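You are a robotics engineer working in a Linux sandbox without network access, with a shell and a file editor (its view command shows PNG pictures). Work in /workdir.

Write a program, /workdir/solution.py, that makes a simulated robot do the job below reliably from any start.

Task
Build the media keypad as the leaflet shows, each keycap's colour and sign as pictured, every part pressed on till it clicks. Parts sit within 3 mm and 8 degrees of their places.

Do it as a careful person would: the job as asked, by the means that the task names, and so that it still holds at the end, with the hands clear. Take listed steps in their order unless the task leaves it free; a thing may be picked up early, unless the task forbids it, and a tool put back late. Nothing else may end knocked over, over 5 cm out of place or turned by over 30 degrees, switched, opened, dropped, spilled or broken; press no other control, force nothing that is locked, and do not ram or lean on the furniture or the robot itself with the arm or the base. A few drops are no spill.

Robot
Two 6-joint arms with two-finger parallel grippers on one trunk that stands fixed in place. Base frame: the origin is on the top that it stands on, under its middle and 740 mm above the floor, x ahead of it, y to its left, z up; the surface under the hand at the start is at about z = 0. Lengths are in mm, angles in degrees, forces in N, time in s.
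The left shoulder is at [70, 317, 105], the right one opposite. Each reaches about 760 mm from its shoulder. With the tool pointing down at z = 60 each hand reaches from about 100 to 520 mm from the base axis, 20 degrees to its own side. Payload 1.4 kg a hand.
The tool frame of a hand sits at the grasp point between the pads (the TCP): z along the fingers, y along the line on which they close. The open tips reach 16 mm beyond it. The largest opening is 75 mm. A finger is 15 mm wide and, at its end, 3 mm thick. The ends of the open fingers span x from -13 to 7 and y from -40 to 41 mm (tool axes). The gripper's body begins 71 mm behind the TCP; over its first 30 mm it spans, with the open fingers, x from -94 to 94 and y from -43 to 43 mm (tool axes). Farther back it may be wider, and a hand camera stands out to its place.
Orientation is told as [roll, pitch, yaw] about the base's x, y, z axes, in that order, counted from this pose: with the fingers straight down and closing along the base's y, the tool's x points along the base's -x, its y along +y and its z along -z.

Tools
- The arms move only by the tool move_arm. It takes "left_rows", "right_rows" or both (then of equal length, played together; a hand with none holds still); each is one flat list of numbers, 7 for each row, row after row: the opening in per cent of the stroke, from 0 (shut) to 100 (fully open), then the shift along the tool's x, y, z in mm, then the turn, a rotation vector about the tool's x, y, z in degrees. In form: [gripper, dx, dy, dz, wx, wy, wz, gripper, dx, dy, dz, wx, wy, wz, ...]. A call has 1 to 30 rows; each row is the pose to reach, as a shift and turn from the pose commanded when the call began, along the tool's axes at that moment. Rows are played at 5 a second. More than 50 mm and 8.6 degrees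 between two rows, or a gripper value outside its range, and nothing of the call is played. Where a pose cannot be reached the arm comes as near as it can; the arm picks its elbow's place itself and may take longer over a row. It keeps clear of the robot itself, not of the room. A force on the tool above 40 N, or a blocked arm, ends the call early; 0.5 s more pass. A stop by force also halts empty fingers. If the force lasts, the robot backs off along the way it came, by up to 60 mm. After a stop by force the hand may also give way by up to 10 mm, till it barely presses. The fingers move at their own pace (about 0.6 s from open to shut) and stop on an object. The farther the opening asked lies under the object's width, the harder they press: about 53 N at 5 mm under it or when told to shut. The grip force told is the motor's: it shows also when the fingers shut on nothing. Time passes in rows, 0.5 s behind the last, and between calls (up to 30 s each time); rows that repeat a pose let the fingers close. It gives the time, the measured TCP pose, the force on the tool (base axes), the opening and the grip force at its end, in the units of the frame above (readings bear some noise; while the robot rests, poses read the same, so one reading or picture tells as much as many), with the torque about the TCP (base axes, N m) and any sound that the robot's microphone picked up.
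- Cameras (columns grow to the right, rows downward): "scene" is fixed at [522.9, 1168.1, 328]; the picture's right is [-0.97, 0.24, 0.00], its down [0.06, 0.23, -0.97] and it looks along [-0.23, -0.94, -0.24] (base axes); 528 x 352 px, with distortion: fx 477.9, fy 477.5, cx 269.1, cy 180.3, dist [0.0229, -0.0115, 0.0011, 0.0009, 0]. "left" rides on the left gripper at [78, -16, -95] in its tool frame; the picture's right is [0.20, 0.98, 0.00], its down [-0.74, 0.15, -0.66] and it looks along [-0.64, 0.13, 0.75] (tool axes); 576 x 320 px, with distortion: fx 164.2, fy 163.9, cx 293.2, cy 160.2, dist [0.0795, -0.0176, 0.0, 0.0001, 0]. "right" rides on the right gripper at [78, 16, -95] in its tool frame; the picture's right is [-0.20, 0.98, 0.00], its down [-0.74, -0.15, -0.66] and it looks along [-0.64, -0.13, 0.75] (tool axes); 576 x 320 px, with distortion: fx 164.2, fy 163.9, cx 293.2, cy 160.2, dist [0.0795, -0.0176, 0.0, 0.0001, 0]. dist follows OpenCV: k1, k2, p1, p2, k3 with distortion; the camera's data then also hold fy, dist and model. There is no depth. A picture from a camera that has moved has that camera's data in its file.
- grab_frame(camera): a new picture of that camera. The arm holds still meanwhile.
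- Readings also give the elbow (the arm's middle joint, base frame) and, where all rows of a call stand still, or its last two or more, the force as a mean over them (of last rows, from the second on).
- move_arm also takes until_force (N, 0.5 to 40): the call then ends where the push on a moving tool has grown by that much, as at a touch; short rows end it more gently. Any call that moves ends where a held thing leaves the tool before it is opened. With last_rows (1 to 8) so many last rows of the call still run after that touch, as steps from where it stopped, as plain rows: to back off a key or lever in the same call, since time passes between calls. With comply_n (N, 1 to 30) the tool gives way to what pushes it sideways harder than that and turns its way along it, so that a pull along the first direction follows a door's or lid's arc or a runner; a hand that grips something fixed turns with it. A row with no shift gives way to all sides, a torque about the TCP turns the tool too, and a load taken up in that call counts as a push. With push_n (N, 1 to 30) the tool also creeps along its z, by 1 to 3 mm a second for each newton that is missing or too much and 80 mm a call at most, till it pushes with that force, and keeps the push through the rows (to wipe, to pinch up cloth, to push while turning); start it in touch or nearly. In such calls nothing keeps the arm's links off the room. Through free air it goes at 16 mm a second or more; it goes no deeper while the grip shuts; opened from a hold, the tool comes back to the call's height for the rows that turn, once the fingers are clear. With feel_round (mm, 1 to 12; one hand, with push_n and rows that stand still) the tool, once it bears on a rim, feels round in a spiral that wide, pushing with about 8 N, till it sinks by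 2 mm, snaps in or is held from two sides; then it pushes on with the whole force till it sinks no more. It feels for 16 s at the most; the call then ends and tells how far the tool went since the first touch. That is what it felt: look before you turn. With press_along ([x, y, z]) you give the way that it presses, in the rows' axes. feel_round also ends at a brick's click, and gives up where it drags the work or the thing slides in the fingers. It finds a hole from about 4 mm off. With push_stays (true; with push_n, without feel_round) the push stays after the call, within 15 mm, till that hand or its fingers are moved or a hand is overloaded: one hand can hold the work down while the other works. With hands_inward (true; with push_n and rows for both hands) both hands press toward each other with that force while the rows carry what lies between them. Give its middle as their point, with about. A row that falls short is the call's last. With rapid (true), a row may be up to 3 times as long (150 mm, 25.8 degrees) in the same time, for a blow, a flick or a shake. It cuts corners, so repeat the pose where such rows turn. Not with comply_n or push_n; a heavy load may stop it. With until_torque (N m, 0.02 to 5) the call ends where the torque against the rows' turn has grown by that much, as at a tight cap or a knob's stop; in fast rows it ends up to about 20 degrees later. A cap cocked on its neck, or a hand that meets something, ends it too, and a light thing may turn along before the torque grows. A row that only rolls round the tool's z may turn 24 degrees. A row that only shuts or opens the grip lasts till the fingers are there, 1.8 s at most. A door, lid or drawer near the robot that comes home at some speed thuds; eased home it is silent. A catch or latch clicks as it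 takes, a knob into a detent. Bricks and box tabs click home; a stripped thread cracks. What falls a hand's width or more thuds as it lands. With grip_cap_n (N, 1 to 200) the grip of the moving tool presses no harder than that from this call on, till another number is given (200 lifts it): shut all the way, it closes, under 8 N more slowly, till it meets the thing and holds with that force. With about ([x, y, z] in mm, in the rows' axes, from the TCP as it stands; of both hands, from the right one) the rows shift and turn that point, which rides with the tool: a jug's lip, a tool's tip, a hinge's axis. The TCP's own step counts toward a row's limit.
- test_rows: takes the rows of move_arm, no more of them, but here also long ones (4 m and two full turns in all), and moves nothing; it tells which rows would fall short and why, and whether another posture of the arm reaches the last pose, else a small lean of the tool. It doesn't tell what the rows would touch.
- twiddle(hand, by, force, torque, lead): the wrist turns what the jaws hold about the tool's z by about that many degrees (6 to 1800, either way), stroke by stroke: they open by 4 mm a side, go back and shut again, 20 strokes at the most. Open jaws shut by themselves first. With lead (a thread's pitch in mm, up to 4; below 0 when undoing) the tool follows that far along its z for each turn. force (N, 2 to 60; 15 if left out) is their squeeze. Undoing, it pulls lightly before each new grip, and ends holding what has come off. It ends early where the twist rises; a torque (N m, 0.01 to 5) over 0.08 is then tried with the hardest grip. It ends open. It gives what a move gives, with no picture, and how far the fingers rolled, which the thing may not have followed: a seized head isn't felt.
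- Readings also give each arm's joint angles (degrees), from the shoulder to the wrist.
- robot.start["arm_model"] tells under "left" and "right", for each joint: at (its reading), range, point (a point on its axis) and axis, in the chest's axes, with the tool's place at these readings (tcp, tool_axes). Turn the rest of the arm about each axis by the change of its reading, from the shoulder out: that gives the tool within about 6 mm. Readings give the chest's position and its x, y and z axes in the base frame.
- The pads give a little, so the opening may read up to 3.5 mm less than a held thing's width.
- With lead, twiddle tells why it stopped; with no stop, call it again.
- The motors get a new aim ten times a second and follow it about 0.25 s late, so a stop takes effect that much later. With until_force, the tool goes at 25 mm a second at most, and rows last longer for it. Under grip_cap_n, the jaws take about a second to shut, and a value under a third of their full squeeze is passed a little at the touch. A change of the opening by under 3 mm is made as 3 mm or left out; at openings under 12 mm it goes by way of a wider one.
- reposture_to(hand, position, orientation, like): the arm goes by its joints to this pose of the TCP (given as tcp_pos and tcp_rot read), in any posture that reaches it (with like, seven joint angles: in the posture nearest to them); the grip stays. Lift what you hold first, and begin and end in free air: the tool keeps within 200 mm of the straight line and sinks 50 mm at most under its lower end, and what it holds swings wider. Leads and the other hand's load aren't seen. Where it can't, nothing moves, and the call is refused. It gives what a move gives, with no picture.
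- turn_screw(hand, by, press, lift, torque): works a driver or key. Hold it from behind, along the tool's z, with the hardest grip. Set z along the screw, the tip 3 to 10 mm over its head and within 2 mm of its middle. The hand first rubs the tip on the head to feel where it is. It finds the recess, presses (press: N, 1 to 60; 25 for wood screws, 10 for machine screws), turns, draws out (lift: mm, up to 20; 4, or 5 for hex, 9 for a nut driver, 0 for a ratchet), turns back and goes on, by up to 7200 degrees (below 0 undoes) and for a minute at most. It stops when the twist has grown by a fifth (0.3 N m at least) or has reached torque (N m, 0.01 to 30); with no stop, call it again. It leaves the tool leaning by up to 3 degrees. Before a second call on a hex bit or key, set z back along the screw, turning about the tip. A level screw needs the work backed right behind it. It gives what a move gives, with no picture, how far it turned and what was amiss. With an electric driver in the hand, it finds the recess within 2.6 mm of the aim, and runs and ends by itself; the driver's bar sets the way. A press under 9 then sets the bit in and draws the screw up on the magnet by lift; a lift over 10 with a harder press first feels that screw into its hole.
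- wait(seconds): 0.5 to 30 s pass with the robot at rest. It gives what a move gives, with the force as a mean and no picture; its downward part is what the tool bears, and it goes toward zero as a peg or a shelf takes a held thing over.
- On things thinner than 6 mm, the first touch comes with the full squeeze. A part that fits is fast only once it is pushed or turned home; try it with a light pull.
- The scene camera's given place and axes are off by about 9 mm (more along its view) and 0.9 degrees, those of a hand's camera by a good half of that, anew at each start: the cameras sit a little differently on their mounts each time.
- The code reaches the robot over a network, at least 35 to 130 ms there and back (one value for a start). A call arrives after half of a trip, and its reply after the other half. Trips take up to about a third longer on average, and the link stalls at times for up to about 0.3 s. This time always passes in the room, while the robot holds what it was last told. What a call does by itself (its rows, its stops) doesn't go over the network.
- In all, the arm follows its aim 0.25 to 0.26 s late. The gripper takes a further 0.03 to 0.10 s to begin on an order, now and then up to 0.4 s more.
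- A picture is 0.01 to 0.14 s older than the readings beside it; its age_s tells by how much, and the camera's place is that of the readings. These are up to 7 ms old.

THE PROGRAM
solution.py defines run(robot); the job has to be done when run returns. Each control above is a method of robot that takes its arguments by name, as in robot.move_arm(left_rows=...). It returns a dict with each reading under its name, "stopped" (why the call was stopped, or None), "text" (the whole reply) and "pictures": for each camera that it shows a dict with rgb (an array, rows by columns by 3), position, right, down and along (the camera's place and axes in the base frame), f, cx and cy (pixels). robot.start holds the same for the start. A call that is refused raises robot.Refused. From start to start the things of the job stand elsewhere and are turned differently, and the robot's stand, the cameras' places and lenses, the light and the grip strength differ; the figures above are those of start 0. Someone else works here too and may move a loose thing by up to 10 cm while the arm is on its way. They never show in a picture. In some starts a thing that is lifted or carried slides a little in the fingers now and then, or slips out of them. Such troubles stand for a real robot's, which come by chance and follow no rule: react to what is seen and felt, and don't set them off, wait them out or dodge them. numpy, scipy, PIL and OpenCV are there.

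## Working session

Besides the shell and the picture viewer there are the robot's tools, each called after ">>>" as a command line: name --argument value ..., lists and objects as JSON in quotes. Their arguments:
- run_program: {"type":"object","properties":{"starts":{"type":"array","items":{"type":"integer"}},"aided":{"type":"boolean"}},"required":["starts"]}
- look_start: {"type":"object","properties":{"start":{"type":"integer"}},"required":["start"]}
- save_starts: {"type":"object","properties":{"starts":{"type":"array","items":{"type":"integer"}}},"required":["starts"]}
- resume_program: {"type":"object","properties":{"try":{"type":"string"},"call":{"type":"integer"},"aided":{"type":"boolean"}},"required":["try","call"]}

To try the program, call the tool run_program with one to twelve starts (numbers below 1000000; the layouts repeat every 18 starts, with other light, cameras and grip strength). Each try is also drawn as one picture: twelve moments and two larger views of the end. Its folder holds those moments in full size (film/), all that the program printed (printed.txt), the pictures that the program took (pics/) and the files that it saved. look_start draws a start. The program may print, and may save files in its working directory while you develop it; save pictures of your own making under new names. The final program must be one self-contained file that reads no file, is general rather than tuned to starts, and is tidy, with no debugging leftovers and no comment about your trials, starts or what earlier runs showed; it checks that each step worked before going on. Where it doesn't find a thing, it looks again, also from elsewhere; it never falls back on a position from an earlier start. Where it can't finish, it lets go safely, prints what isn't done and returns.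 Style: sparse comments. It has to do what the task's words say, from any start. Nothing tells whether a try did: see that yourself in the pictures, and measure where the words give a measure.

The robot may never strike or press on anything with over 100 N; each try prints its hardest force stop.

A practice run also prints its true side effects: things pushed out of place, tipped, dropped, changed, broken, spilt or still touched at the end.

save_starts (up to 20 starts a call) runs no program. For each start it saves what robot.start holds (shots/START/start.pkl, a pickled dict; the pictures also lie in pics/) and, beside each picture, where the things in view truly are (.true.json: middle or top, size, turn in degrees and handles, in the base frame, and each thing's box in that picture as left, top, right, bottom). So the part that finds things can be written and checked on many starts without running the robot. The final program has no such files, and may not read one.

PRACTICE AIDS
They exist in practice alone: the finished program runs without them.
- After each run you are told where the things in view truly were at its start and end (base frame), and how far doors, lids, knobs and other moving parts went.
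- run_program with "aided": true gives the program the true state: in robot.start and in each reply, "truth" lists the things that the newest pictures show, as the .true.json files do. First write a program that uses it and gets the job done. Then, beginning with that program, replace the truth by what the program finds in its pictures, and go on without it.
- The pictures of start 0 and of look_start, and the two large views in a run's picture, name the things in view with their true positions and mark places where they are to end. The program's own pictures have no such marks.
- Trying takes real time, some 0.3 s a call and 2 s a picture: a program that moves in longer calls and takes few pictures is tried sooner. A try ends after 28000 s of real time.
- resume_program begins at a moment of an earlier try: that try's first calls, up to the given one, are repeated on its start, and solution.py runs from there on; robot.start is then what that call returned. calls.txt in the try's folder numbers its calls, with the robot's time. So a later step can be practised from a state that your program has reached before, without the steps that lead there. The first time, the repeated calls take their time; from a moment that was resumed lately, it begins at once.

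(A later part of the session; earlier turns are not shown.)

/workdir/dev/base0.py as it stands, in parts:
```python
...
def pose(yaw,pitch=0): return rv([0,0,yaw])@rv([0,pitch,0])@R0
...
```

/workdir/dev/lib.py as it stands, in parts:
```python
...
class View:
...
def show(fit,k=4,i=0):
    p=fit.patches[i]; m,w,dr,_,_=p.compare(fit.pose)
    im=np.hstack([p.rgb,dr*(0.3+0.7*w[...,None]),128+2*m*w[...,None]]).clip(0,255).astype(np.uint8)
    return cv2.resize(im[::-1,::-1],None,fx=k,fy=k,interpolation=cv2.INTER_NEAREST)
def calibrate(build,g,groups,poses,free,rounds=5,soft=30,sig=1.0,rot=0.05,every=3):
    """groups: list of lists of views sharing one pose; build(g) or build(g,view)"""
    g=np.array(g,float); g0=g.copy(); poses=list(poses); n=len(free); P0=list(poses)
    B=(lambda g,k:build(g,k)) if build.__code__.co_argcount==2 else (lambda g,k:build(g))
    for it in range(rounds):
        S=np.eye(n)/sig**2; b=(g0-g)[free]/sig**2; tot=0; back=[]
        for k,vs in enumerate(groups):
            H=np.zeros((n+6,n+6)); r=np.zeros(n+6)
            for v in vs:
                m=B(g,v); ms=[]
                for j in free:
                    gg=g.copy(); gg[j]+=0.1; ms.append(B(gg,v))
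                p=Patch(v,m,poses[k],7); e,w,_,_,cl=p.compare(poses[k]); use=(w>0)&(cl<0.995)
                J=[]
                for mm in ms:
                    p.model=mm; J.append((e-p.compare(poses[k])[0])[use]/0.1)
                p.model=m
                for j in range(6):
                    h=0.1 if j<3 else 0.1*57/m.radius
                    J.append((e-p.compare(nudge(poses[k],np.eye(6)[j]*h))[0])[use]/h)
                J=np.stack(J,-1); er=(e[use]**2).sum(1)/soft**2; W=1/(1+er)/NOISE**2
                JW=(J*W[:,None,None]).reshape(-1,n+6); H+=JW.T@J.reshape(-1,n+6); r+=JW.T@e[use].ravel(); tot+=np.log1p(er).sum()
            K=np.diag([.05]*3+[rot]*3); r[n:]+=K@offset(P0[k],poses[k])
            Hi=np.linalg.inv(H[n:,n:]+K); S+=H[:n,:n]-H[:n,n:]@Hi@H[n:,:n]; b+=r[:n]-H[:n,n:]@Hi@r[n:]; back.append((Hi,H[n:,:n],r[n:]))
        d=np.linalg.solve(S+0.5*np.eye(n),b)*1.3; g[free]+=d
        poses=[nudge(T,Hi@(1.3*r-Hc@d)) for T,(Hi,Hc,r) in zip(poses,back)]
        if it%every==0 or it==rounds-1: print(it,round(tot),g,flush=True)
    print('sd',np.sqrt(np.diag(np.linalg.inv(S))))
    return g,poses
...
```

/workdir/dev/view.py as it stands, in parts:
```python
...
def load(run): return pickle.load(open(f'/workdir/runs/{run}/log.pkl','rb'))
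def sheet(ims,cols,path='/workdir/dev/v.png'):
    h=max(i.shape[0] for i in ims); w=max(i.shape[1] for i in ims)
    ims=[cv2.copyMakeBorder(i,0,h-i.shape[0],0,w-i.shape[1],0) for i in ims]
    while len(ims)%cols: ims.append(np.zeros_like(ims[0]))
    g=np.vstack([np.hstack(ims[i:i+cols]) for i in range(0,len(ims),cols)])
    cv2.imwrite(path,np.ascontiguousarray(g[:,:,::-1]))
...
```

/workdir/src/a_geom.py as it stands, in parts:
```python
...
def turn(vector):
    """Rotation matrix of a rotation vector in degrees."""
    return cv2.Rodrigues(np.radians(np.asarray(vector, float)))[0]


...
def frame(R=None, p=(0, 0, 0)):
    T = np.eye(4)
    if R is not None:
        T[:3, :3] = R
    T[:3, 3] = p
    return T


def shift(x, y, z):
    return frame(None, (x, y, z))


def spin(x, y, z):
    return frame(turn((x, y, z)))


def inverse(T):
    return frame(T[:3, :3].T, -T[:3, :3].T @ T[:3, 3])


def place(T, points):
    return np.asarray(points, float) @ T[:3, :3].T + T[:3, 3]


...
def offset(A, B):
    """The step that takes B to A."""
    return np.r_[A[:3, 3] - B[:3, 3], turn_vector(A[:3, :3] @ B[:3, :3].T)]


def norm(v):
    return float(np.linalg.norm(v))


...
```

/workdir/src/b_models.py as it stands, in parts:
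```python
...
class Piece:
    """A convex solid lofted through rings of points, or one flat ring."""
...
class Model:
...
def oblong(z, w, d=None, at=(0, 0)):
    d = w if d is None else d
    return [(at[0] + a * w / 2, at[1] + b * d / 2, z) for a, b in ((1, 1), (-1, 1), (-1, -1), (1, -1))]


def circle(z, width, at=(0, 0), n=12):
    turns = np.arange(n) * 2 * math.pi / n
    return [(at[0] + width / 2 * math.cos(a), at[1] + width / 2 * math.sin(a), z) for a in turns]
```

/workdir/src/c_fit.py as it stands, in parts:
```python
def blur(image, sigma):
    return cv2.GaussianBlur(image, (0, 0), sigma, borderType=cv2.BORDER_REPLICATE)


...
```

View /workdir/dev/v.png

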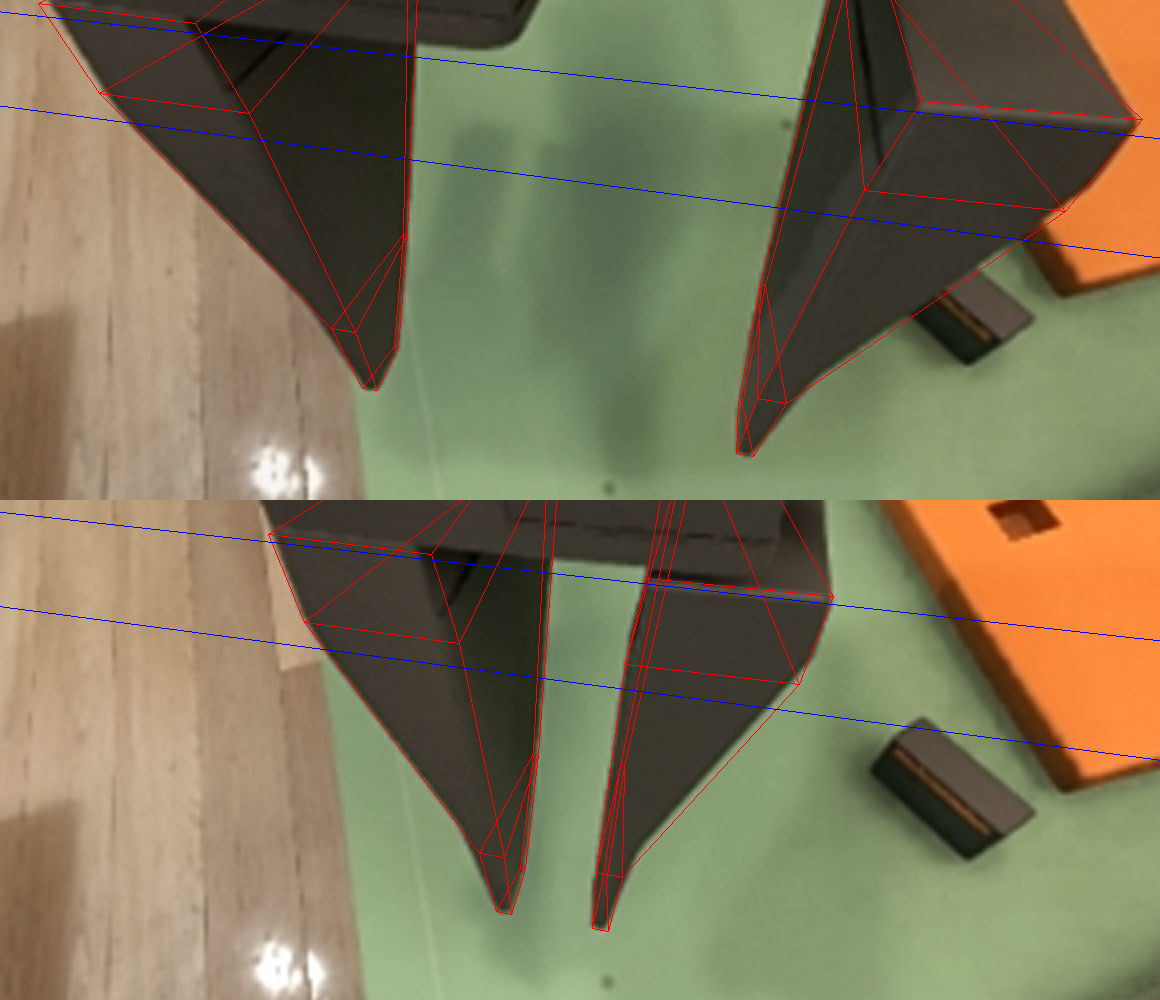

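```bash
cd /workdir/dev; sed -i 's/def calibrate(build,g,groups,poses,free,rounds=5,soft=30,sig=1.0,rot=0.05,every=3):/def calibrate(build,g,groups,poses,free,rounds=5,soft=30,sig=1.0,rot=0.05,every=3,P0=None):/; s/n=len(free); P0=list(poses)/n=len(free); P0=P0 or list(poses)/' lib.py; cat > t4.py <<'E'
from lib import *
def fingers(g,v):
    w=v.w; P=[]
    rings=np.reshape(g[:24],(-1,6)); yo2=g[24:]
    for s in (1,-1):
        R=[]
        for k,(z,x0,x1,yi,yo,ybi) in enumerate(rings):
            if s<0: yo=yo2[k]
            r=[(x1,s*(w/2+yo),z),(x0,s*(w/2+ybi+1),z),(x0,s*(w/2+ybi),z),(x1,s*(w/2+yi),z)]
            R.append(r if s>0 else r[::-1])
        R=R[::-1]
        for a,b in zip(R,R[1:]): P.append(Piece([a,b],'finger'))
    P.append(Piece([oblong(-90,20,250,(10,0)),oblong(-50,20,250,(10,0))],'mask'))
    return Model(P)
g=[16,-4.5,7,0,2.9,0, -3,-21,7.2,0.1,4.9,.3, -25,-40,7.6,1,13.2,1.8, -52,-64,8.3,2.4,24,3.8, 2.9,4.7,13,23.5]
if __name__=='__main__':
  L=V.load('006_start0')['log']; G=[];P=[]
  def mk(pic,r,side='left'):
    v=View(pic); tool=frame(Rotation.from_euler('xyz',r[side+'_tcp_rot'],degrees=True).as_matrix()@np.diag([-1.,1,-1]),r[side+'_tcp_pos'])
    v.pose=inverse(tool)@v.pose; v.w=r[side+'_width']; return v
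  G.append([mk(l['pic'],l['read']) for l in L[7:11]])
  for i in list(range(1,18)):
    s=pickle.load(open(f'../shots/{i}/start.pkl','rb')); G.append([mk(s['pictures']['left'],s)])
    if i<9: G.append([mk(s['pictures']['right'],s,'right')])
  print('nominal sd',np.std([vs[0].pose for vs in G if vs[0].pose[1,3]<0],0).round(4).tolist())
  for vs in G:
    f=Fit(fingers(g,vs[0]),[vs[0]],np.eye(4),plan=((8,8),(4,8),(2,6),(1,8)),slack=(5,.01)); P.append(f.pose)
  g,P=calibrate(fingers,g,G,P,[1,2,4,6,7,8,9,10,11,13,14,15,16,17,19,20,21,22,23,24,25,26,27],rounds=10,sig=2,rot=60,every=5,P0=[np.eye(4)]*len(G))
  O=np.array([offset(T,np.eye(4)) for T in P]); print(O[:3]); print(O.mean(0),O.std(0))
E
time python3 t4.py > t4.out &
cat > t5.py <<'E'
from lib import *
def switch(g):
    bw,b0,cz,bh,fw,fh,tw,th,rw,rh,sw,st,sh=g
    P=[Piece([oblong(-bh,b0),oblong(-bh+cz,bw),oblong(0,bw)],'black'),
       Piece([oblong(0,fw),oblong(fh,fw),oblong(th,tw)],'cream'),
       Piece([oblong(th,rw),oblong(th+rh,rw)],'stem'),
       Piece([oblong(th+rh,sw,st),oblong(sh,sw,st)],'stem'),Piece([oblong(th+rh,st,sw),oblong(sh,st,sw)],'stem')]
    return Model(P,True)
g=[13.8,11,2,6,15.6,1,13,6,6.5,.3,4,1.3,10.5]
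def ground(v):
    r,gg,b=blur(v.rgb,0.7).transpose(2,0,1)
    v.ground=(((gg>r*1.04)&(gg>b*1.1)&(gg>45))|((r>gg*1.45)&(gg>b*1.6)&(r>100))).astype(np.float32)
if __name__=='__main__':
  L=V.load('004_start2')['log']; m=switch(g); G=[];P=[]
  for i in (12,13,14,19,20,21,22):
    v=View(L[i]['pic']); ground(v); best=None
    H=[frame(turn((0,0,166)),(377,445,6))] if i<15 else [frame(turn((0,0,a))@turn((0,79,0)),(466,549,8)) for a in (-47,43,133,223)]
    for T in H:
      for dx in (-4,4):
       for dy in (-4,4):
        f=Fit(m,[v],shift(dx,dy,0)@T,plan=((2,10),(1,10)),slack=(10,10),around=T)
        if best is None or f.misfit<best.misfit: best=f
    print(i,best.pose[:3,3],best.pose[:3,2],best.misfit,best.doubt); G.append([v]); P.append(best.pose)
  g,P=calibrate(switch,g,G,P,[0,1,2,3,5,6,7,8,9,10,11,12],rounds=12)
  m=switch(g); F=[Fit(m,vs,T,plan=((1,8),)) for vs,T in zip(G,P)]
  for f in F: print(f.pose[:3,3],f.pose[:3,2],f.misfit)
  V.sheet([show(f,5) for f in F],2)
E
time python3 t5.py; wait; cat t4.out
```

```text
12 [381.69 441.97   6.69] [ 0.04 -0.06  1.  ] 14.904133665406473 [0.14 0.05 0.29 0.6  0.49 0.35]
13 [383.27 448.23   3.98] [ 0.03 -0.01  1.  ] 15.562560862010576 [0.11 0.12 0.31 0.55 0.58 0.36]
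14 [380.1  452.28   3.8 ] [-0.04  0.04  1.  ] 13.729188616420224 [0.08 0.21 0.44 0.7  0.83 0.49]
19 [471.25 537.66   4.24] [-0.59  0.66  0.47] 39.4469333901356 [0.29 0.24 0.38 0.8  0.82 0.65]
20 [472.93 544.7   10.23] [-0.68  0.71  0.19] 19.25234758979804 [0.23 0.05 0.25 0.38 0.45 0.34]
21 [471.47 547.59  13.41] [-0.67  0.71  0.21] 25.786151613348505 [0.16 0.21 0.3  0.5  0.52 0.4 ]
22 [468.89 554.63  11.41] [-0.67  0.71  0.22] 13.55623234093842 [0.06 0.27 0.29 0.52 0.44 0.54]
0 1324 [13.41 10.74  1.58  6.08 15.6   1.25 12.75  6.26  6.45  0.2   4.    1.28 10.34]
3 982 [13.16 10.61  1.62  5.95 15.6   2.15 12.56  6.33  6.46  0.12  4.    1.32 10.01]
6 853 [13.35 10.58  1.59  6.1  15.6   2.64 12.52  6.39  6.42  0.2   4.11  1.24  9.94]
9 833 [13.43 10.6   1.72  6.17 15.6   2.78 12.46  6.41  6.37  0.27  4.14  1.21  9.95]
11 824 [13.47 10.52  1.8   6.24 15.6   2.79 12.47  6.41  6.38  0.27  4.11  1.24  9.94]
sd [0.06 0.15 0.09 0.06 0.08 0.04 0.03 0.03 0.05 0.12 0.11 0.07]
[381.65 441.81   6.91] [ 0.01 -0.04  1.  ] 12.941813580479815
[382.5  447.65   5.89] [ 0.03 -0.04  1.  ] 14.37836723963109
[379.95 452.23   4.29] [-0.   -0.02  1.  ] 12.982747503447989
[469.44 538.86   9.89] [-0.67  0.72  0.17] 15.024676018502994
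[474.07 544.81   8.93] [-0.68  0.7   0.22] 16.51641080474421
[473.73 550.54   9.1 ] [-0.67  0.7   0.23] 17.283543380186075
[468.71 556.17   9.61] [-0.67  0.71  0.21] 11.323418973345376
nominal sd [[0.0012, 0.0007, 0.0007, 0.4943], [0.0002, 0.0014, 0.0009, 0.2444], [0.0012, 0.0007, 0.0006, 0.1757], [0.0, 0.0, 0.0, 0.0]]
0 9352 [ 16.    -4.61   7.13   0.     3.1    0.    -2.97 -21.07   6.96   0.16   5.29   0.26 -25.   -40.42   7.67   1.12  13.01   1.84 -52.   -64.03   7.95   3.24  24.43   3.68
   3.11   5.06  12.85  24.1 ]
5 6997 [ 16.    -4.42   7.62   0.     2.79   0.    -4.04 -21.23   6.55   0.27   6.79   0.22 -25.   -41.14   8.11   1.34  12.86   2.14 -52.   -64.     7.72   3.36  25.     3.79
   2.83   6.54  12.78  24.82]
9 6744 [ 16.    -4.19   7.93   0.     2.75   0.    -5.06 -22.08   6.91   0.26   7.     0.34 -25.   -41.18   8.45   1.36  12.87   2.26 -52.   -64.     8.01   3.32  25.     3.8
   2.78   6.8   12.77  24.82]
sd [0.05 0.02 0.03 0.04 0.06 0.03 0.02 0.03 0.01 0.3  0.03 0.02 0.03 0.08 2.   0.08 0.12 0.09 2.   0.02 0.02 0.02 0.08]
[[ 1.61  1.98  5.79  0.43  0.33 -0.2 ]
 [ 2.65  1.56 -7.08 -0.08 -0.16 -0.11]
 [-2.34 -1.81 -3.25  0.33  0.63  0.41]]
[-1.3  -0.36 -2.45  0.06  0.11  0.04] [4.11 2.7  4.11 0.23 0.26 0.39]
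real	0m11.831s
user	0m11.086s
sys	0m0.186s

real	1m49.789s
user	1m48.398s
sys	0m0.550s
```

View /workdir/dev/v.png

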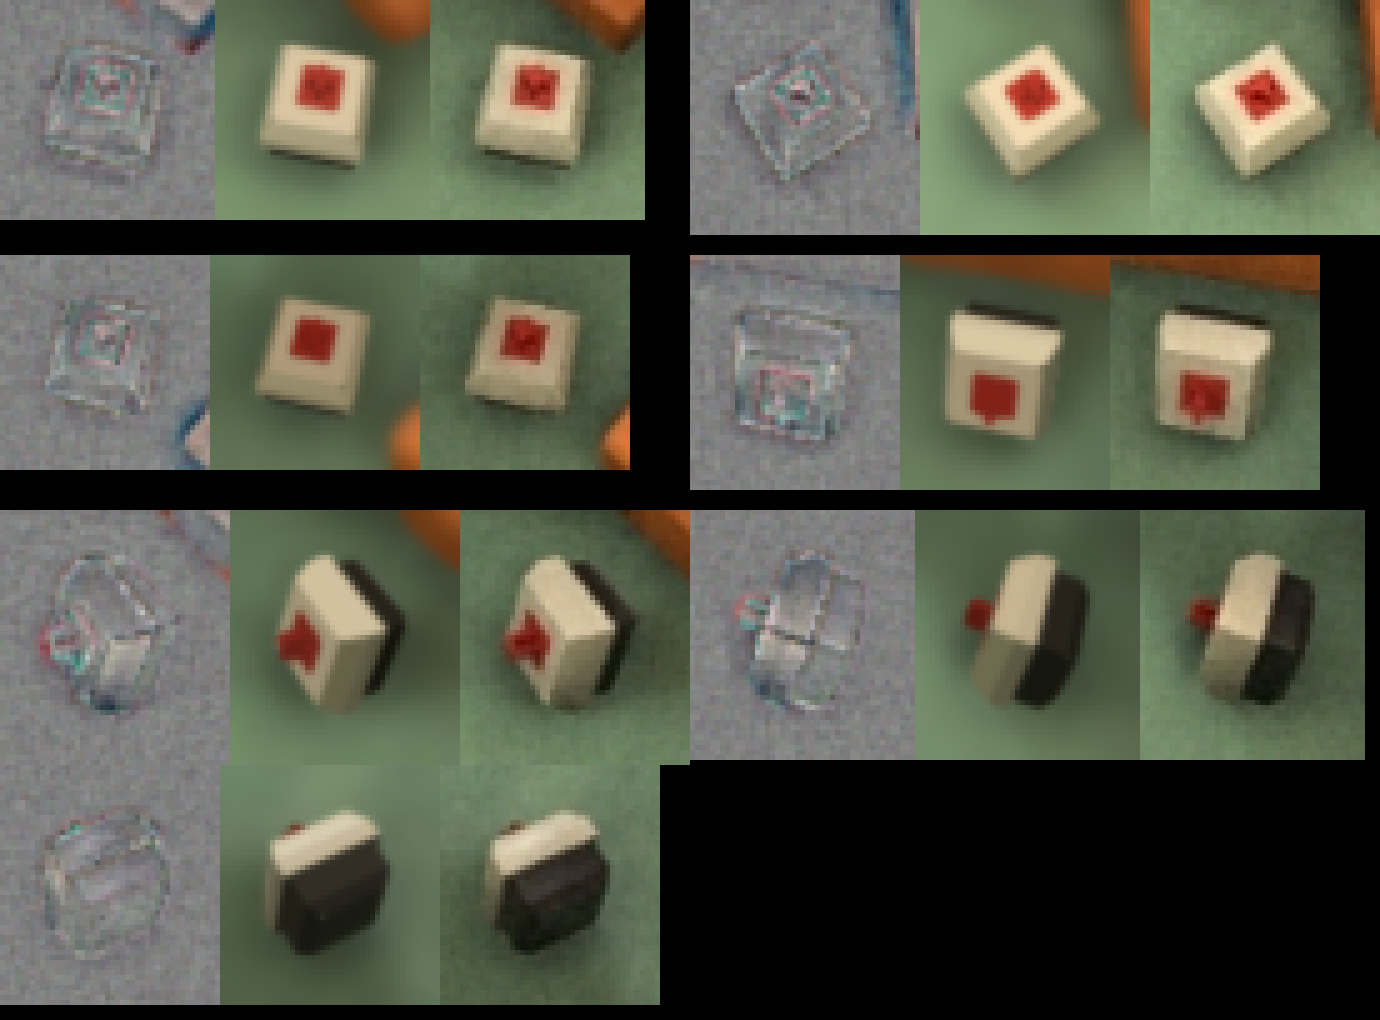

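```bash
cd /workdir
cd dev; cat > t6.py <<'E'
from lib import *
from t5 import ground
def display(g):
    W,D,H,bv,gw,gd,gy,sw,sd,sy,sh,pw,pd,py,ph,pc=g
    P=[Piece([oblong(0,W,D),oblong(H-bv,W,D),oblong(H,W-2*bv,D-2*bv)],'black'),
       Piece([oblong(H+.02,gw,gd,(0,gy))],'glass'),
       Piece([oblong(H,sw,sd,(0,sy)),oblong(H+sh,sw,sd,(0,sy))],'stripe'),
       Piece([oblong(-ph,pw-pc,pd-pc,(0,py)),oblong(-ph+1.5,pw,pd,(0,py)),oblong(0,pw,pd,(0,py))],'plug')]
    return Model(P,True)
g=[34,20,11,.5,28,12,2,29,2,-7.5,.3,10.8,2.4,6,6,.5]
if __name__=='__main__':
  L=V.load('004_start2')['log']; L3=V.load('003_start0')['log']; L6=V.load('006_start0')['log']; m=display(g); G=[];P=[]
  A=frame(turn((0,0,136))@turn((25,0,0)),(425,495,4.5)); B=frame(turn((0,0,66))@turn((90,0,0)),(374,455,10))
  for l,H in [(L[i],[A]) for i in (15,16,17,18)]+[(l,[B,B@spin(0,0,180)]) for l in (L3[2],L3[5],L3[6],L6[11],L6[18],L6[20],L6[26])]:
    v=View(l['pic']); ground(v); best=None
    for T in H:
      for dx in (-4,4):
       for dy in (-4,4):
        f=Fit(m,[v],shift(dx,dy,-3)@T,plan=((2,10),(1,10)),slack=(10,10),around=T)
        if best is None or f.misfit<best.misfit: best=f
    print(best.pose[:3,3],best.pose[:3,1],best.pose[:3,2],best.misfit,best.doubt); G.append([v]); P.append(best.pose)
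  g,P=calibrate(display,g,G,P,list(range(1,16)),rounds=12)
  m=display(g); F=[Fit(m,vs,T,plan=((1,8),)) for vs,T in zip(G,P)]
  for f in F: print(f.pose[:3,3],f.pose[:3,2],f.misfit)
  V.sheet([show(f,3) for f in F],2)
E
time python3 t6.py
```

```text
[425.48 503.27   0.68] [-0.53 -0.72  0.44] [0.41 0.24 0.88] 17.119973250152075 [0.05 0.14 0.21 0.42 0.49 0.22]
[431.81 492.18  13.51] [-0.73 -0.61 -0.31] [-0.44  0.06  0.9 ] 21.662076283357454 [0.1  0.14 0.23 0.47 0.61 0.28]
[430.12 489.49   7.29] [-0.72 -0.53  0.44] [0.26 0.38 0.89] 18.665165861493808 [0.16 0.06 0.22 0.34 0.39 0.22]
[428.63 485.42   2.45] [-0.71 -0.57  0.4 ] [0.18 0.4  0.9 ] 18.234638524271197 [0.15 0.1  0.22 0.61 0.52 0.22]
[395.15 453.82 -11.93] [0.   0.07 1.  ] [ 0.73 -0.69  0.05] 12.023043977829499 [2.92 2.66 4.2  2.13 1.69 0.67]
[364.06 458.67  -0.4 ] [-0.02  0.06  1.  ] [ 0.91 -0.41  0.05] 17.926106022349686 [0.14 0.18 0.45 0.48 0.64 0.24]
[356.7  450.18  19.03] [-0.41  0.1  -0.91] [ 0.82 -0.4  -0.42] 18.06958717890765 [0.54 0.21 0.72 0.75 0.78 0.53]
[363.13 453.95   8.64] [-0.02  0.04  1.  ] [ 0.92 -0.39  0.04] 18.324183013343173 [0.26 0.13 0.44 0.44 0.46 0.36]
[362.85 464.38  -7.14] [-0.01  0.02  1.  ] [ 0.91 -0.41  0.02] 17.16713084424333 [0.24 0.68 0.77 0.46 0.6  0.28]
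[369.54 466.18 -11.51] [ 0.02  0.02 -1.  ] [ 0.9  -0.43  0.01] 13.622188651532852 [0.42 0.86 0.83 0.71 0.52 0.32]
[379.29 414.93  61.42] [ 0.26  0.39 -0.88] [ 0.94 -0.32  0.14] 33.22745566580243 [0.05 0.65 0.71 0.72 0.49 0.32]
0 3059 [34.   19.99 10.87  0.7  27.77 11.96  2.26 28.59  1.93 -7.36  0.42 10.58  2.57  5.8   5.86  0.39]
3 2674 [34.   20.04 10.76  0.93 27.72 11.87  2.35 28.15  1.93 -7.18  0.6  10.25  3.4   6.36  5.17  1.26]
6 2546 [34.   19.88 10.84  0.88 27.91 11.81  2.4  27.67  1.88 -7.25  0.62 11.21  3.42  6.86  4.16  1.34]
9 2465 [34.   19.7  10.83  0.88 28.14 11.76  2.42 27.3   1.87 -7.23  0.57 11.78  2.48  7.38  3.8   1.76]
11 2460 [34.   19.75 10.82  0.89 28.09 11.74  2.43 27.14  1.87 -7.2   0.57 12.58  2.49  7.36  3.56  1.85]
sd [0.05 0.03 0.03 0.26 0.2  0.09 0.15 0.05 0.03 0.04 0.27 0.34 0.17 0.1  0.18]
[425.84 502.71   2.32] [0.38 0.23 0.9 ] 15.460258978755682
[432.38 493.42  12.37] [-0.41 -0.03  0.91] 20.124198514671917
[431.36 490.39   5.44] [0.31 0.29 0.91] 13.878398881746957
[428.08 486.09   3.93] [0.31 0.29 0.91] 13.830325885410451
[410.96 467.24 -29.81] [ 0.72 -0.69  0.1 ] 15.199234877197869
[363.88 458.25   0.8 ] [ 0.91 -0.41  0.03] 17.242912911124435
[357.5  450.56  18.06] [ 0.8  -0.4  -0.44] 18.206153218507428
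[362.97 454.03   9.42] [ 0.92 -0.4   0.02] 15.218531839121885
[362.2  462.12  -4.43] [ 0.91 -0.41 -0.  ] 16.71505148798916
[369.11 465.3  -10.67] [ 0.91 -0.42  0.  ] 15.390214914036607
[379.76 389.14  95.13] [ 0.97 -0.25 -0.09] 34.197400068588045
real	0m11.059s
user	0m10.699s
sys	0m0.312s
```

View /workdir/dev/v.png

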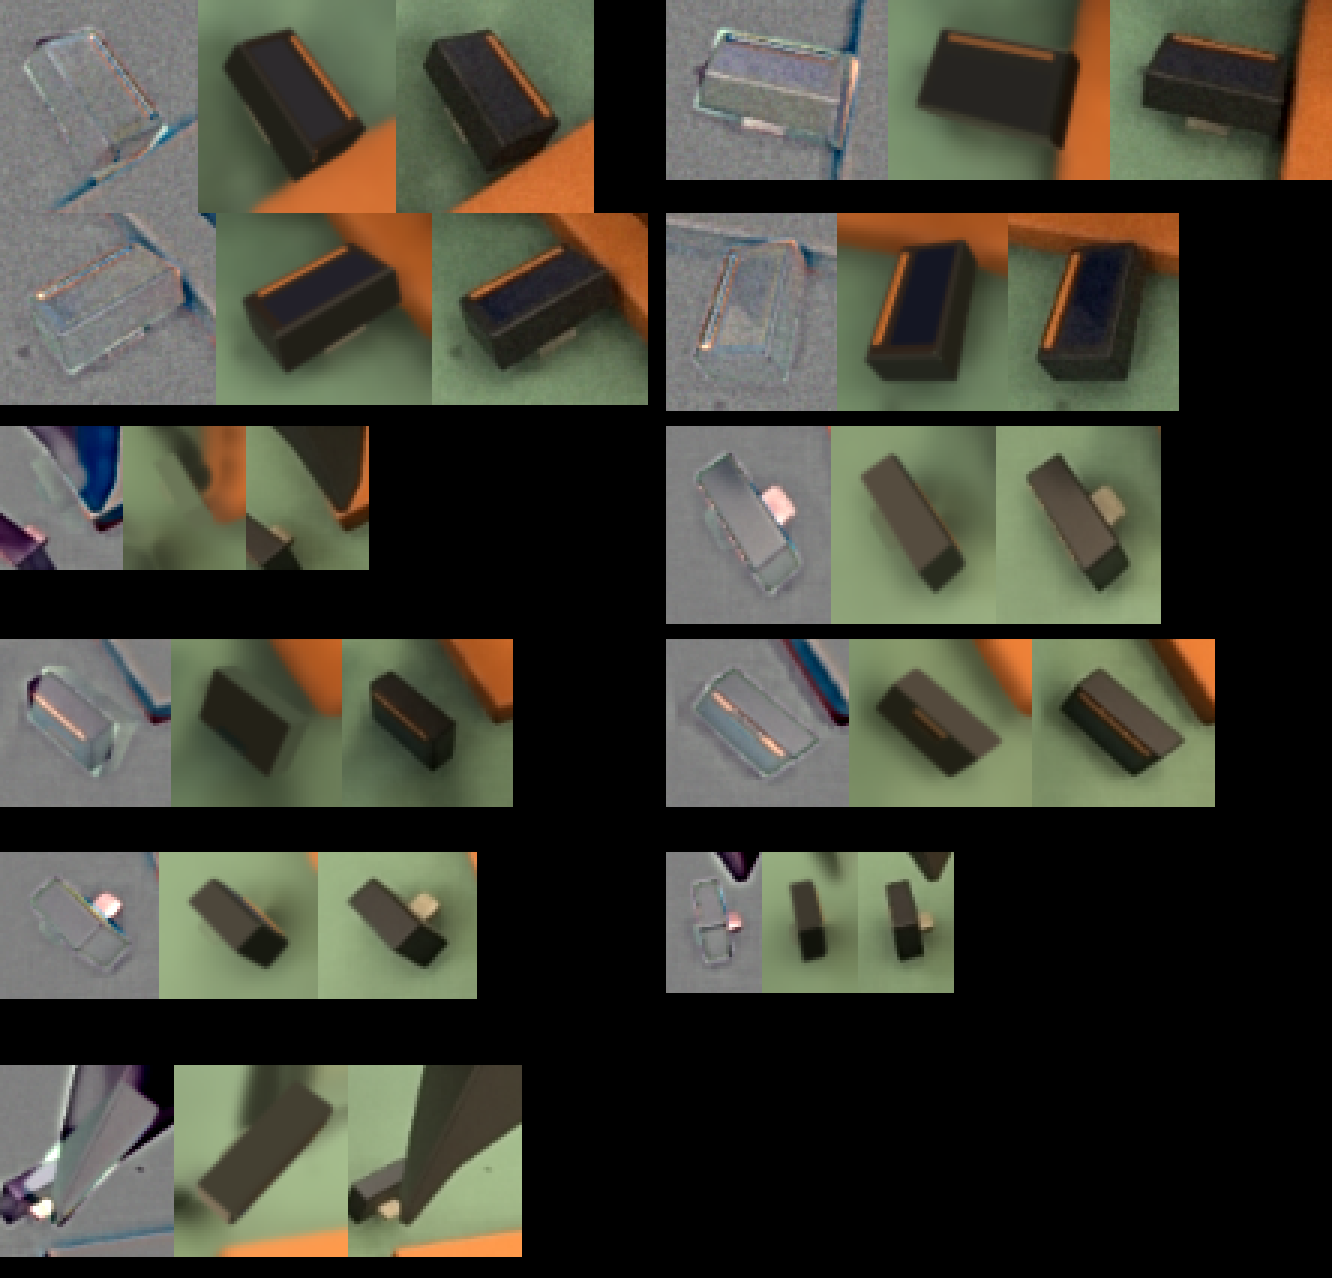

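```bash
cd /workdir/dev; sed -i 's/g=\[34,20,11,.5,28,12,2,29,2,-7.5,.3,10.8,2.4,6,6,.5\]/g=[34,20,10.8,.6,28,12,2.3,28,1.9,-7.2,.4,10.8,2.4,4,6,.8]/; s/B=frame(turn((0,0,66))@turn((90,0,0)),(374,455,10))/B=frame(turn((0,0,66))@turn((-90,0,0)),(376,454,10))/; s/\[B,B@spin(0,0,180)\]) for l in (L3\[2\],L3\[5\],L3\[6\],L6\[11\],L6\[18\],L6\[20\],L6\[26\])/[shift(-5,0,0)@B]) for l in (L3[5],L3[6],L6[11],L6[18],L6[20])/; s/slack=(10,10),around=T/slack=(10,.5),around=T/' t6.py; time python3 t6.py
```

```text
[425.8  502.78   2.08] [-0.61 -0.67  0.43] [0.32 0.28 0.9 ] 17.041735621712217 [0.05 0.14 0.21 0.41 0.49 0.22]
[429.75 492.4   10.72] [-0.62 -0.65  0.45] [0.33 0.31 0.89] 20.64704238474735 [0.06 0.1  0.15 0.36 0.31 0.19]
[431.52 490.35   5.19] [-0.63 -0.65  0.43] [0.31 0.3  0.9 ] 13.67931519483963 [0.15 0.05 0.21 0.39 0.4  0.25]
[428.64 485.75   2.7 ] [-0.63 -0.65  0.43] [0.3 0.3 0.9] 12.740677416784512 [0.15 0.08 0.24 0.44 0.42 0.16]
[373.74 453.9    0.57] [-0.   -0.02 -1.  ] [-0.91  0.42 -0.01] 17.36211768548112 [0.08 0.13 0.36 0.47 0.37 0.2 ]
[376.78 454.25  -1.39] [-0.   -0.01 -1.  ] [-0.92  0.4  -0.  ] 7.912983640163654 [0.38 0.2  0.5  0.71 0.62 0.45]
[373.01 449.76   8.84] [ 0.01 -0.02 -1.  ] [-0.92  0.39 -0.02] 10.547090421011172 [0.23 0.13 0.43 0.44 0.4  0.33]
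[372.19 458.54  -5.59] [-0.01 -0.01 -1.  ] [-0.91  0.42  0.01] 14.382631752534955 [0.13 0.41 0.49 0.42 0.39 0.2 ]
[378.02 458.89  -8.93] [-0.01 -0.   -1.  ] [-0.91  0.42  0.01] 15.191722141707944 [0.42 0.83 0.81 0.64 0.59 0.3 ]
0 1721 [34.   19.68 10.76  0.59 28.24 11.76  2.64 28.05  2.02 -6.95  0.4  10.5   1.62  4.29  6.42  0.22]
3 1544 [34.   19.45 10.69  0.66 28.58 11.68  2.55 27.94  2.21 -6.69  0.39 11.27  1.69  4.83  7.    1.19]
6 1526 [34.   19.34 10.65  0.58 28.55 11.69  2.55 27.95  2.16 -6.65  0.49 11.47  1.91  4.96  6.87  1.47]
9 1524 [34.   19.27 10.64  0.59 28.53 11.67  2.55 27.92  2.23 -6.56  0.51 11.43  1.95  4.91  6.89  1.53]
11 1523 [34.   19.14 10.64  0.59 28.53 11.56  2.5  27.85  2.28 -6.46  0.54 11.35  1.85  4.88  6.89  1.47]
sd [0.06 0.03 0.03 0.23 0.18 0.09 0.12 0.07 0.04 0.05 0.14 0.16 0.08 0.08 0.14]
[426.09 502.55   2.98] [0.33 0.23 0.92] 15.150386447816677
[430.01 492.72  10.94] [0.31 0.28 0.91] 18.658014290654336
[431.26 490.53   5.94] [0.3  0.26 0.92] 13.731356787447869
[427.28 486.96   5.81] [0.31 0.25 0.92] 13.387840803253356
[373.5  453.57   1.78] [-0.91  0.42 -0.01] 16.787325584797703
[375.25 453.69   0.61] [-0.91  0.42  0.02] 7.277876396108757
[372.14 450.07  10.15] [-0.92  0.4  -0.  ] 10.157370059379568
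[371.4  456.05  -2.35] [-0.91  0.41  0.01] 11.745598173686464
[376.24 455.38  -5.44] [-0.9   0.43  0.01] 12.943345068416841
real	0m9.410s
user	0m9.176s
sys	0m0.224s
```

View /workdir/dev/v.png

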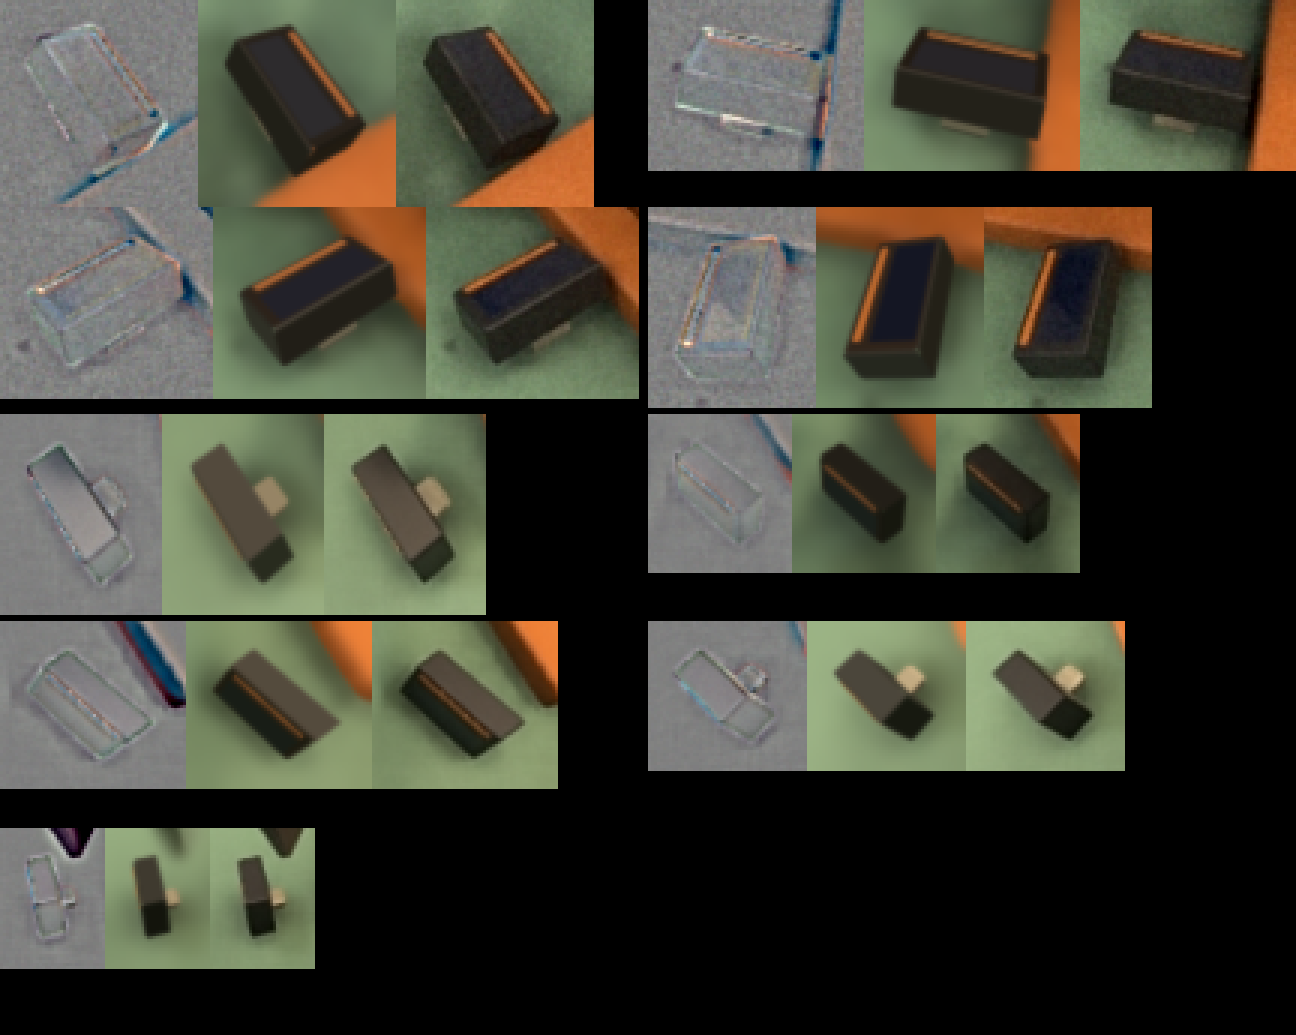

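```bash
cd /workdir; cd dev; cat > t7.py <<'E'
from lib import *
def arrow(z,size,h,at,deg):
    return place(frame(turn((0,0,deg)),(0,0,z)),[(at+h*.5,0,0),(at-h*.5,size/2,0),(at-h*.5,-size/2,0)])
def bar(z,size,w,at,deg): return place(frame(turn((0,0,deg))),oblong(z,w,size,(at,0)))
SIGN={'green':(0,0),'white':(90,0),'yellow':(-90,0),'red':(90,-1),'blue':(180,1),'purple':(0,1)}
def cap(g,v):
    W,sh,T,H,s0,h0,a0,s1,h1,a1,bw1,b1,s2,h2,a2,bw2,b2=g; c=v.c; deg,k=SIGN[c]; ink='ink' if c in('white','yellow') else 'chalk'; z=H+.02
    P=[Piece([oblong(0,W),oblong(sh,W),oblong(H,T)],c)]
    if k==0: P.append(Piece([arrow(z,s0,h0,a0,deg)],ink))
    if k==1: P+=[Piece([arrow(z,s1,h1,a1,deg)],ink),Piece([bar(z,s1,bw1,b1,deg)],ink)]
    if k==-1: P+=[Piece([arrow(z,s2,h2,a2,deg)],ink),Piece([bar(z,s2,bw2,b2,deg)],ink)]
    return Model(P)
def knob(g):
    W,H,bv,bh=g
    return Model([Piece([circle(0,W,n=16),circle(H-bh,W,n=16),circle(H,W-2*bv,n=16)],'copper')])
g=[18,3,14,10,8,7,0,7,5.5,-1,1.5,3,8,5,1.3,1.5,-3]
if __name__=='__main__':
  L=V.load('003_start0')['log']; G=[];P=[]
  pos={'blue':(154,168),'green':(221,176),'purple':(124,130),'yellow':(162,100),'red':(183,206),'white':(192,138)}
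  for i,cs in ((8,'green yellow red blue purple'),(9,'green white yellow red'),(10,'green white yellow'),(7,'red blue purple')):
   for c in cs.split():
    v=View(L[i]['pic']); v.c=c; best=None; T=frame(turn((0,0,-128)),(*pos[c],4)); m=cap(g,v)
    for dx in (-5,5):
       for dy in (-5,5):
        f=Fit(m,[v],shift(dx,dy,-5)@T,plan=((4,5),(2,10),(1,10)),slack=(10,.5))
        sc=f.misfit+np.linalg.norm(f.patches[0].colours[(c,(0,0,2))]-PAINT[c])
        if best is None or sc<bs: best=f;bs=sc
    print(c,offset(best.pose,T),best.misfit); G.append([v]); P.append(best.pose)
  g,P=calibrate(cap,g,G,P,list(range(1,17)),rounds=12,rot=.5)
  F=[Fit(cap(g,vs[0]),vs,T,plan=((1,8),)) for vs,T in zip(G,P)]
  ims=[show(f,3) for f in F[:12]]
  G=[];P=[];g=[22,15,1,1]
  for i in (7,8,9):
    v=View(L[i]['pic']); f=Fit(knob(g),[v],shift(112,76,0),plan=((4,8),(2,10),(1,10)),slack=(10,.3)); G.append([v]); P.append(f.pose); print(f.pose[:3,3])
  g,P=calibrate(knob,g,G,P,[1,2,3],rounds=7,rot=5)
  V.sheet(ims+[show(Fit(knob(g),vs,T,plan=((1,8),),slack=(10,.3)),3) for vs,T in zip(G,P)],3)
E
time python3 t7.py
```

```text
green [  2.49   7.46 -15.89   0.66   0.73  -0.52] 17.985767539098383
yellow [ -1.68   6.75 -10.64  -0.45   0.79   0.15] 20.782355049908688
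red [ -0.27   7.67 -11.39   0.35   0.57  -0.39] 21.16661544020638
blue [-2.58  7.3  -8.32 -0.45 -0.28 -0.46] 24.118747974000893
purple [-1.83  6.87 -7.83 -0.27 -0.65  0.18] 18.71865757969165
green [-2.38 -1.17 -8.92 -0.11 -0.47  0.13] 15.238983656284416
white [-13.13  37.31  44.46   0.27  -0.47  -0.49] 36.550957888322756
yellow [-3.09 -3.91 -8.83 -0.57  0.33  0.21] 20.72748100249569
red [-1.75 -0.81 -7.68 -0.4   0.68  0.05] 20.110943087344776
green [  0.91   2.06 -11.29   0.33   0.06  -1.  ] 17.5420083512618
white [  7.63  -2.92 -22.77  -0.57  -1.84   0.1 ] 23.142491267431183
yellow [-0.91  1.88 -9.27 -1.18 -0.58  0.55] 21.642183762145624
red [-6.93  6.95 -7.53 -0.04  0.58 -0.15] 19.515835630137506
blue [-9.03  7.55 -1.34 -0.32  0.1  -0.1 ] 22.77934934557436
purple [-6.65  7.42 -5.45  0.34 -0.06 -0.08] 19.20472649800319
0 2938 [18.    3.27 14.57  9.73  7.75  6.44  0.08  6.59  5.25 -0.39  1.68  2.97  7.45  4.78  1.62  1.8  -2.64]
3 2113 [18.    3.97 14.89  9.74  7.7   6.17  0.05  6.92  4.47 -0.31  1.65  3.01  7.49  4.66  1.78  1.81 -2.41]
6 2110 [18.    4.14 14.96  9.79  7.64  6.1   0.04  7.    4.4  -0.35  1.64  3.01  7.47  4.65  1.81  1.82 -2.37]
9 2109 [18.    4.44 15.05  9.88  7.65  6.02  0.01  7.04  4.4  -0.36  1.64  3.02  7.49  4.68  1.85  1.83 -2.35]
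11 2103 [18.    4.46 15.08  9.88  7.68  5.98  0.01  7.05  4.39 -0.37  1.65  3.02  7.51  4.69  1.87  1.84 -2.34]
sd [0.06 0.03 0.03 0.08 0.06 0.03 0.09 0.1  0.05 0.05 0.04 0.07 0.07 0.04 0.04 0.03]
[105.37  83.82   0.84]
[108.92  84.43  -0.39]
[108.72  78.72   3.96]
0 330 [22.   14.69  1.11  1.23]
3 297 [22.   14.57  1.19  1.47]
6 296 [22.   14.37  1.22  1.51]
sd [0.08 0.04 0.07]
real	0m10.682s
user	0m10.483s
sys	0m0.157s
```

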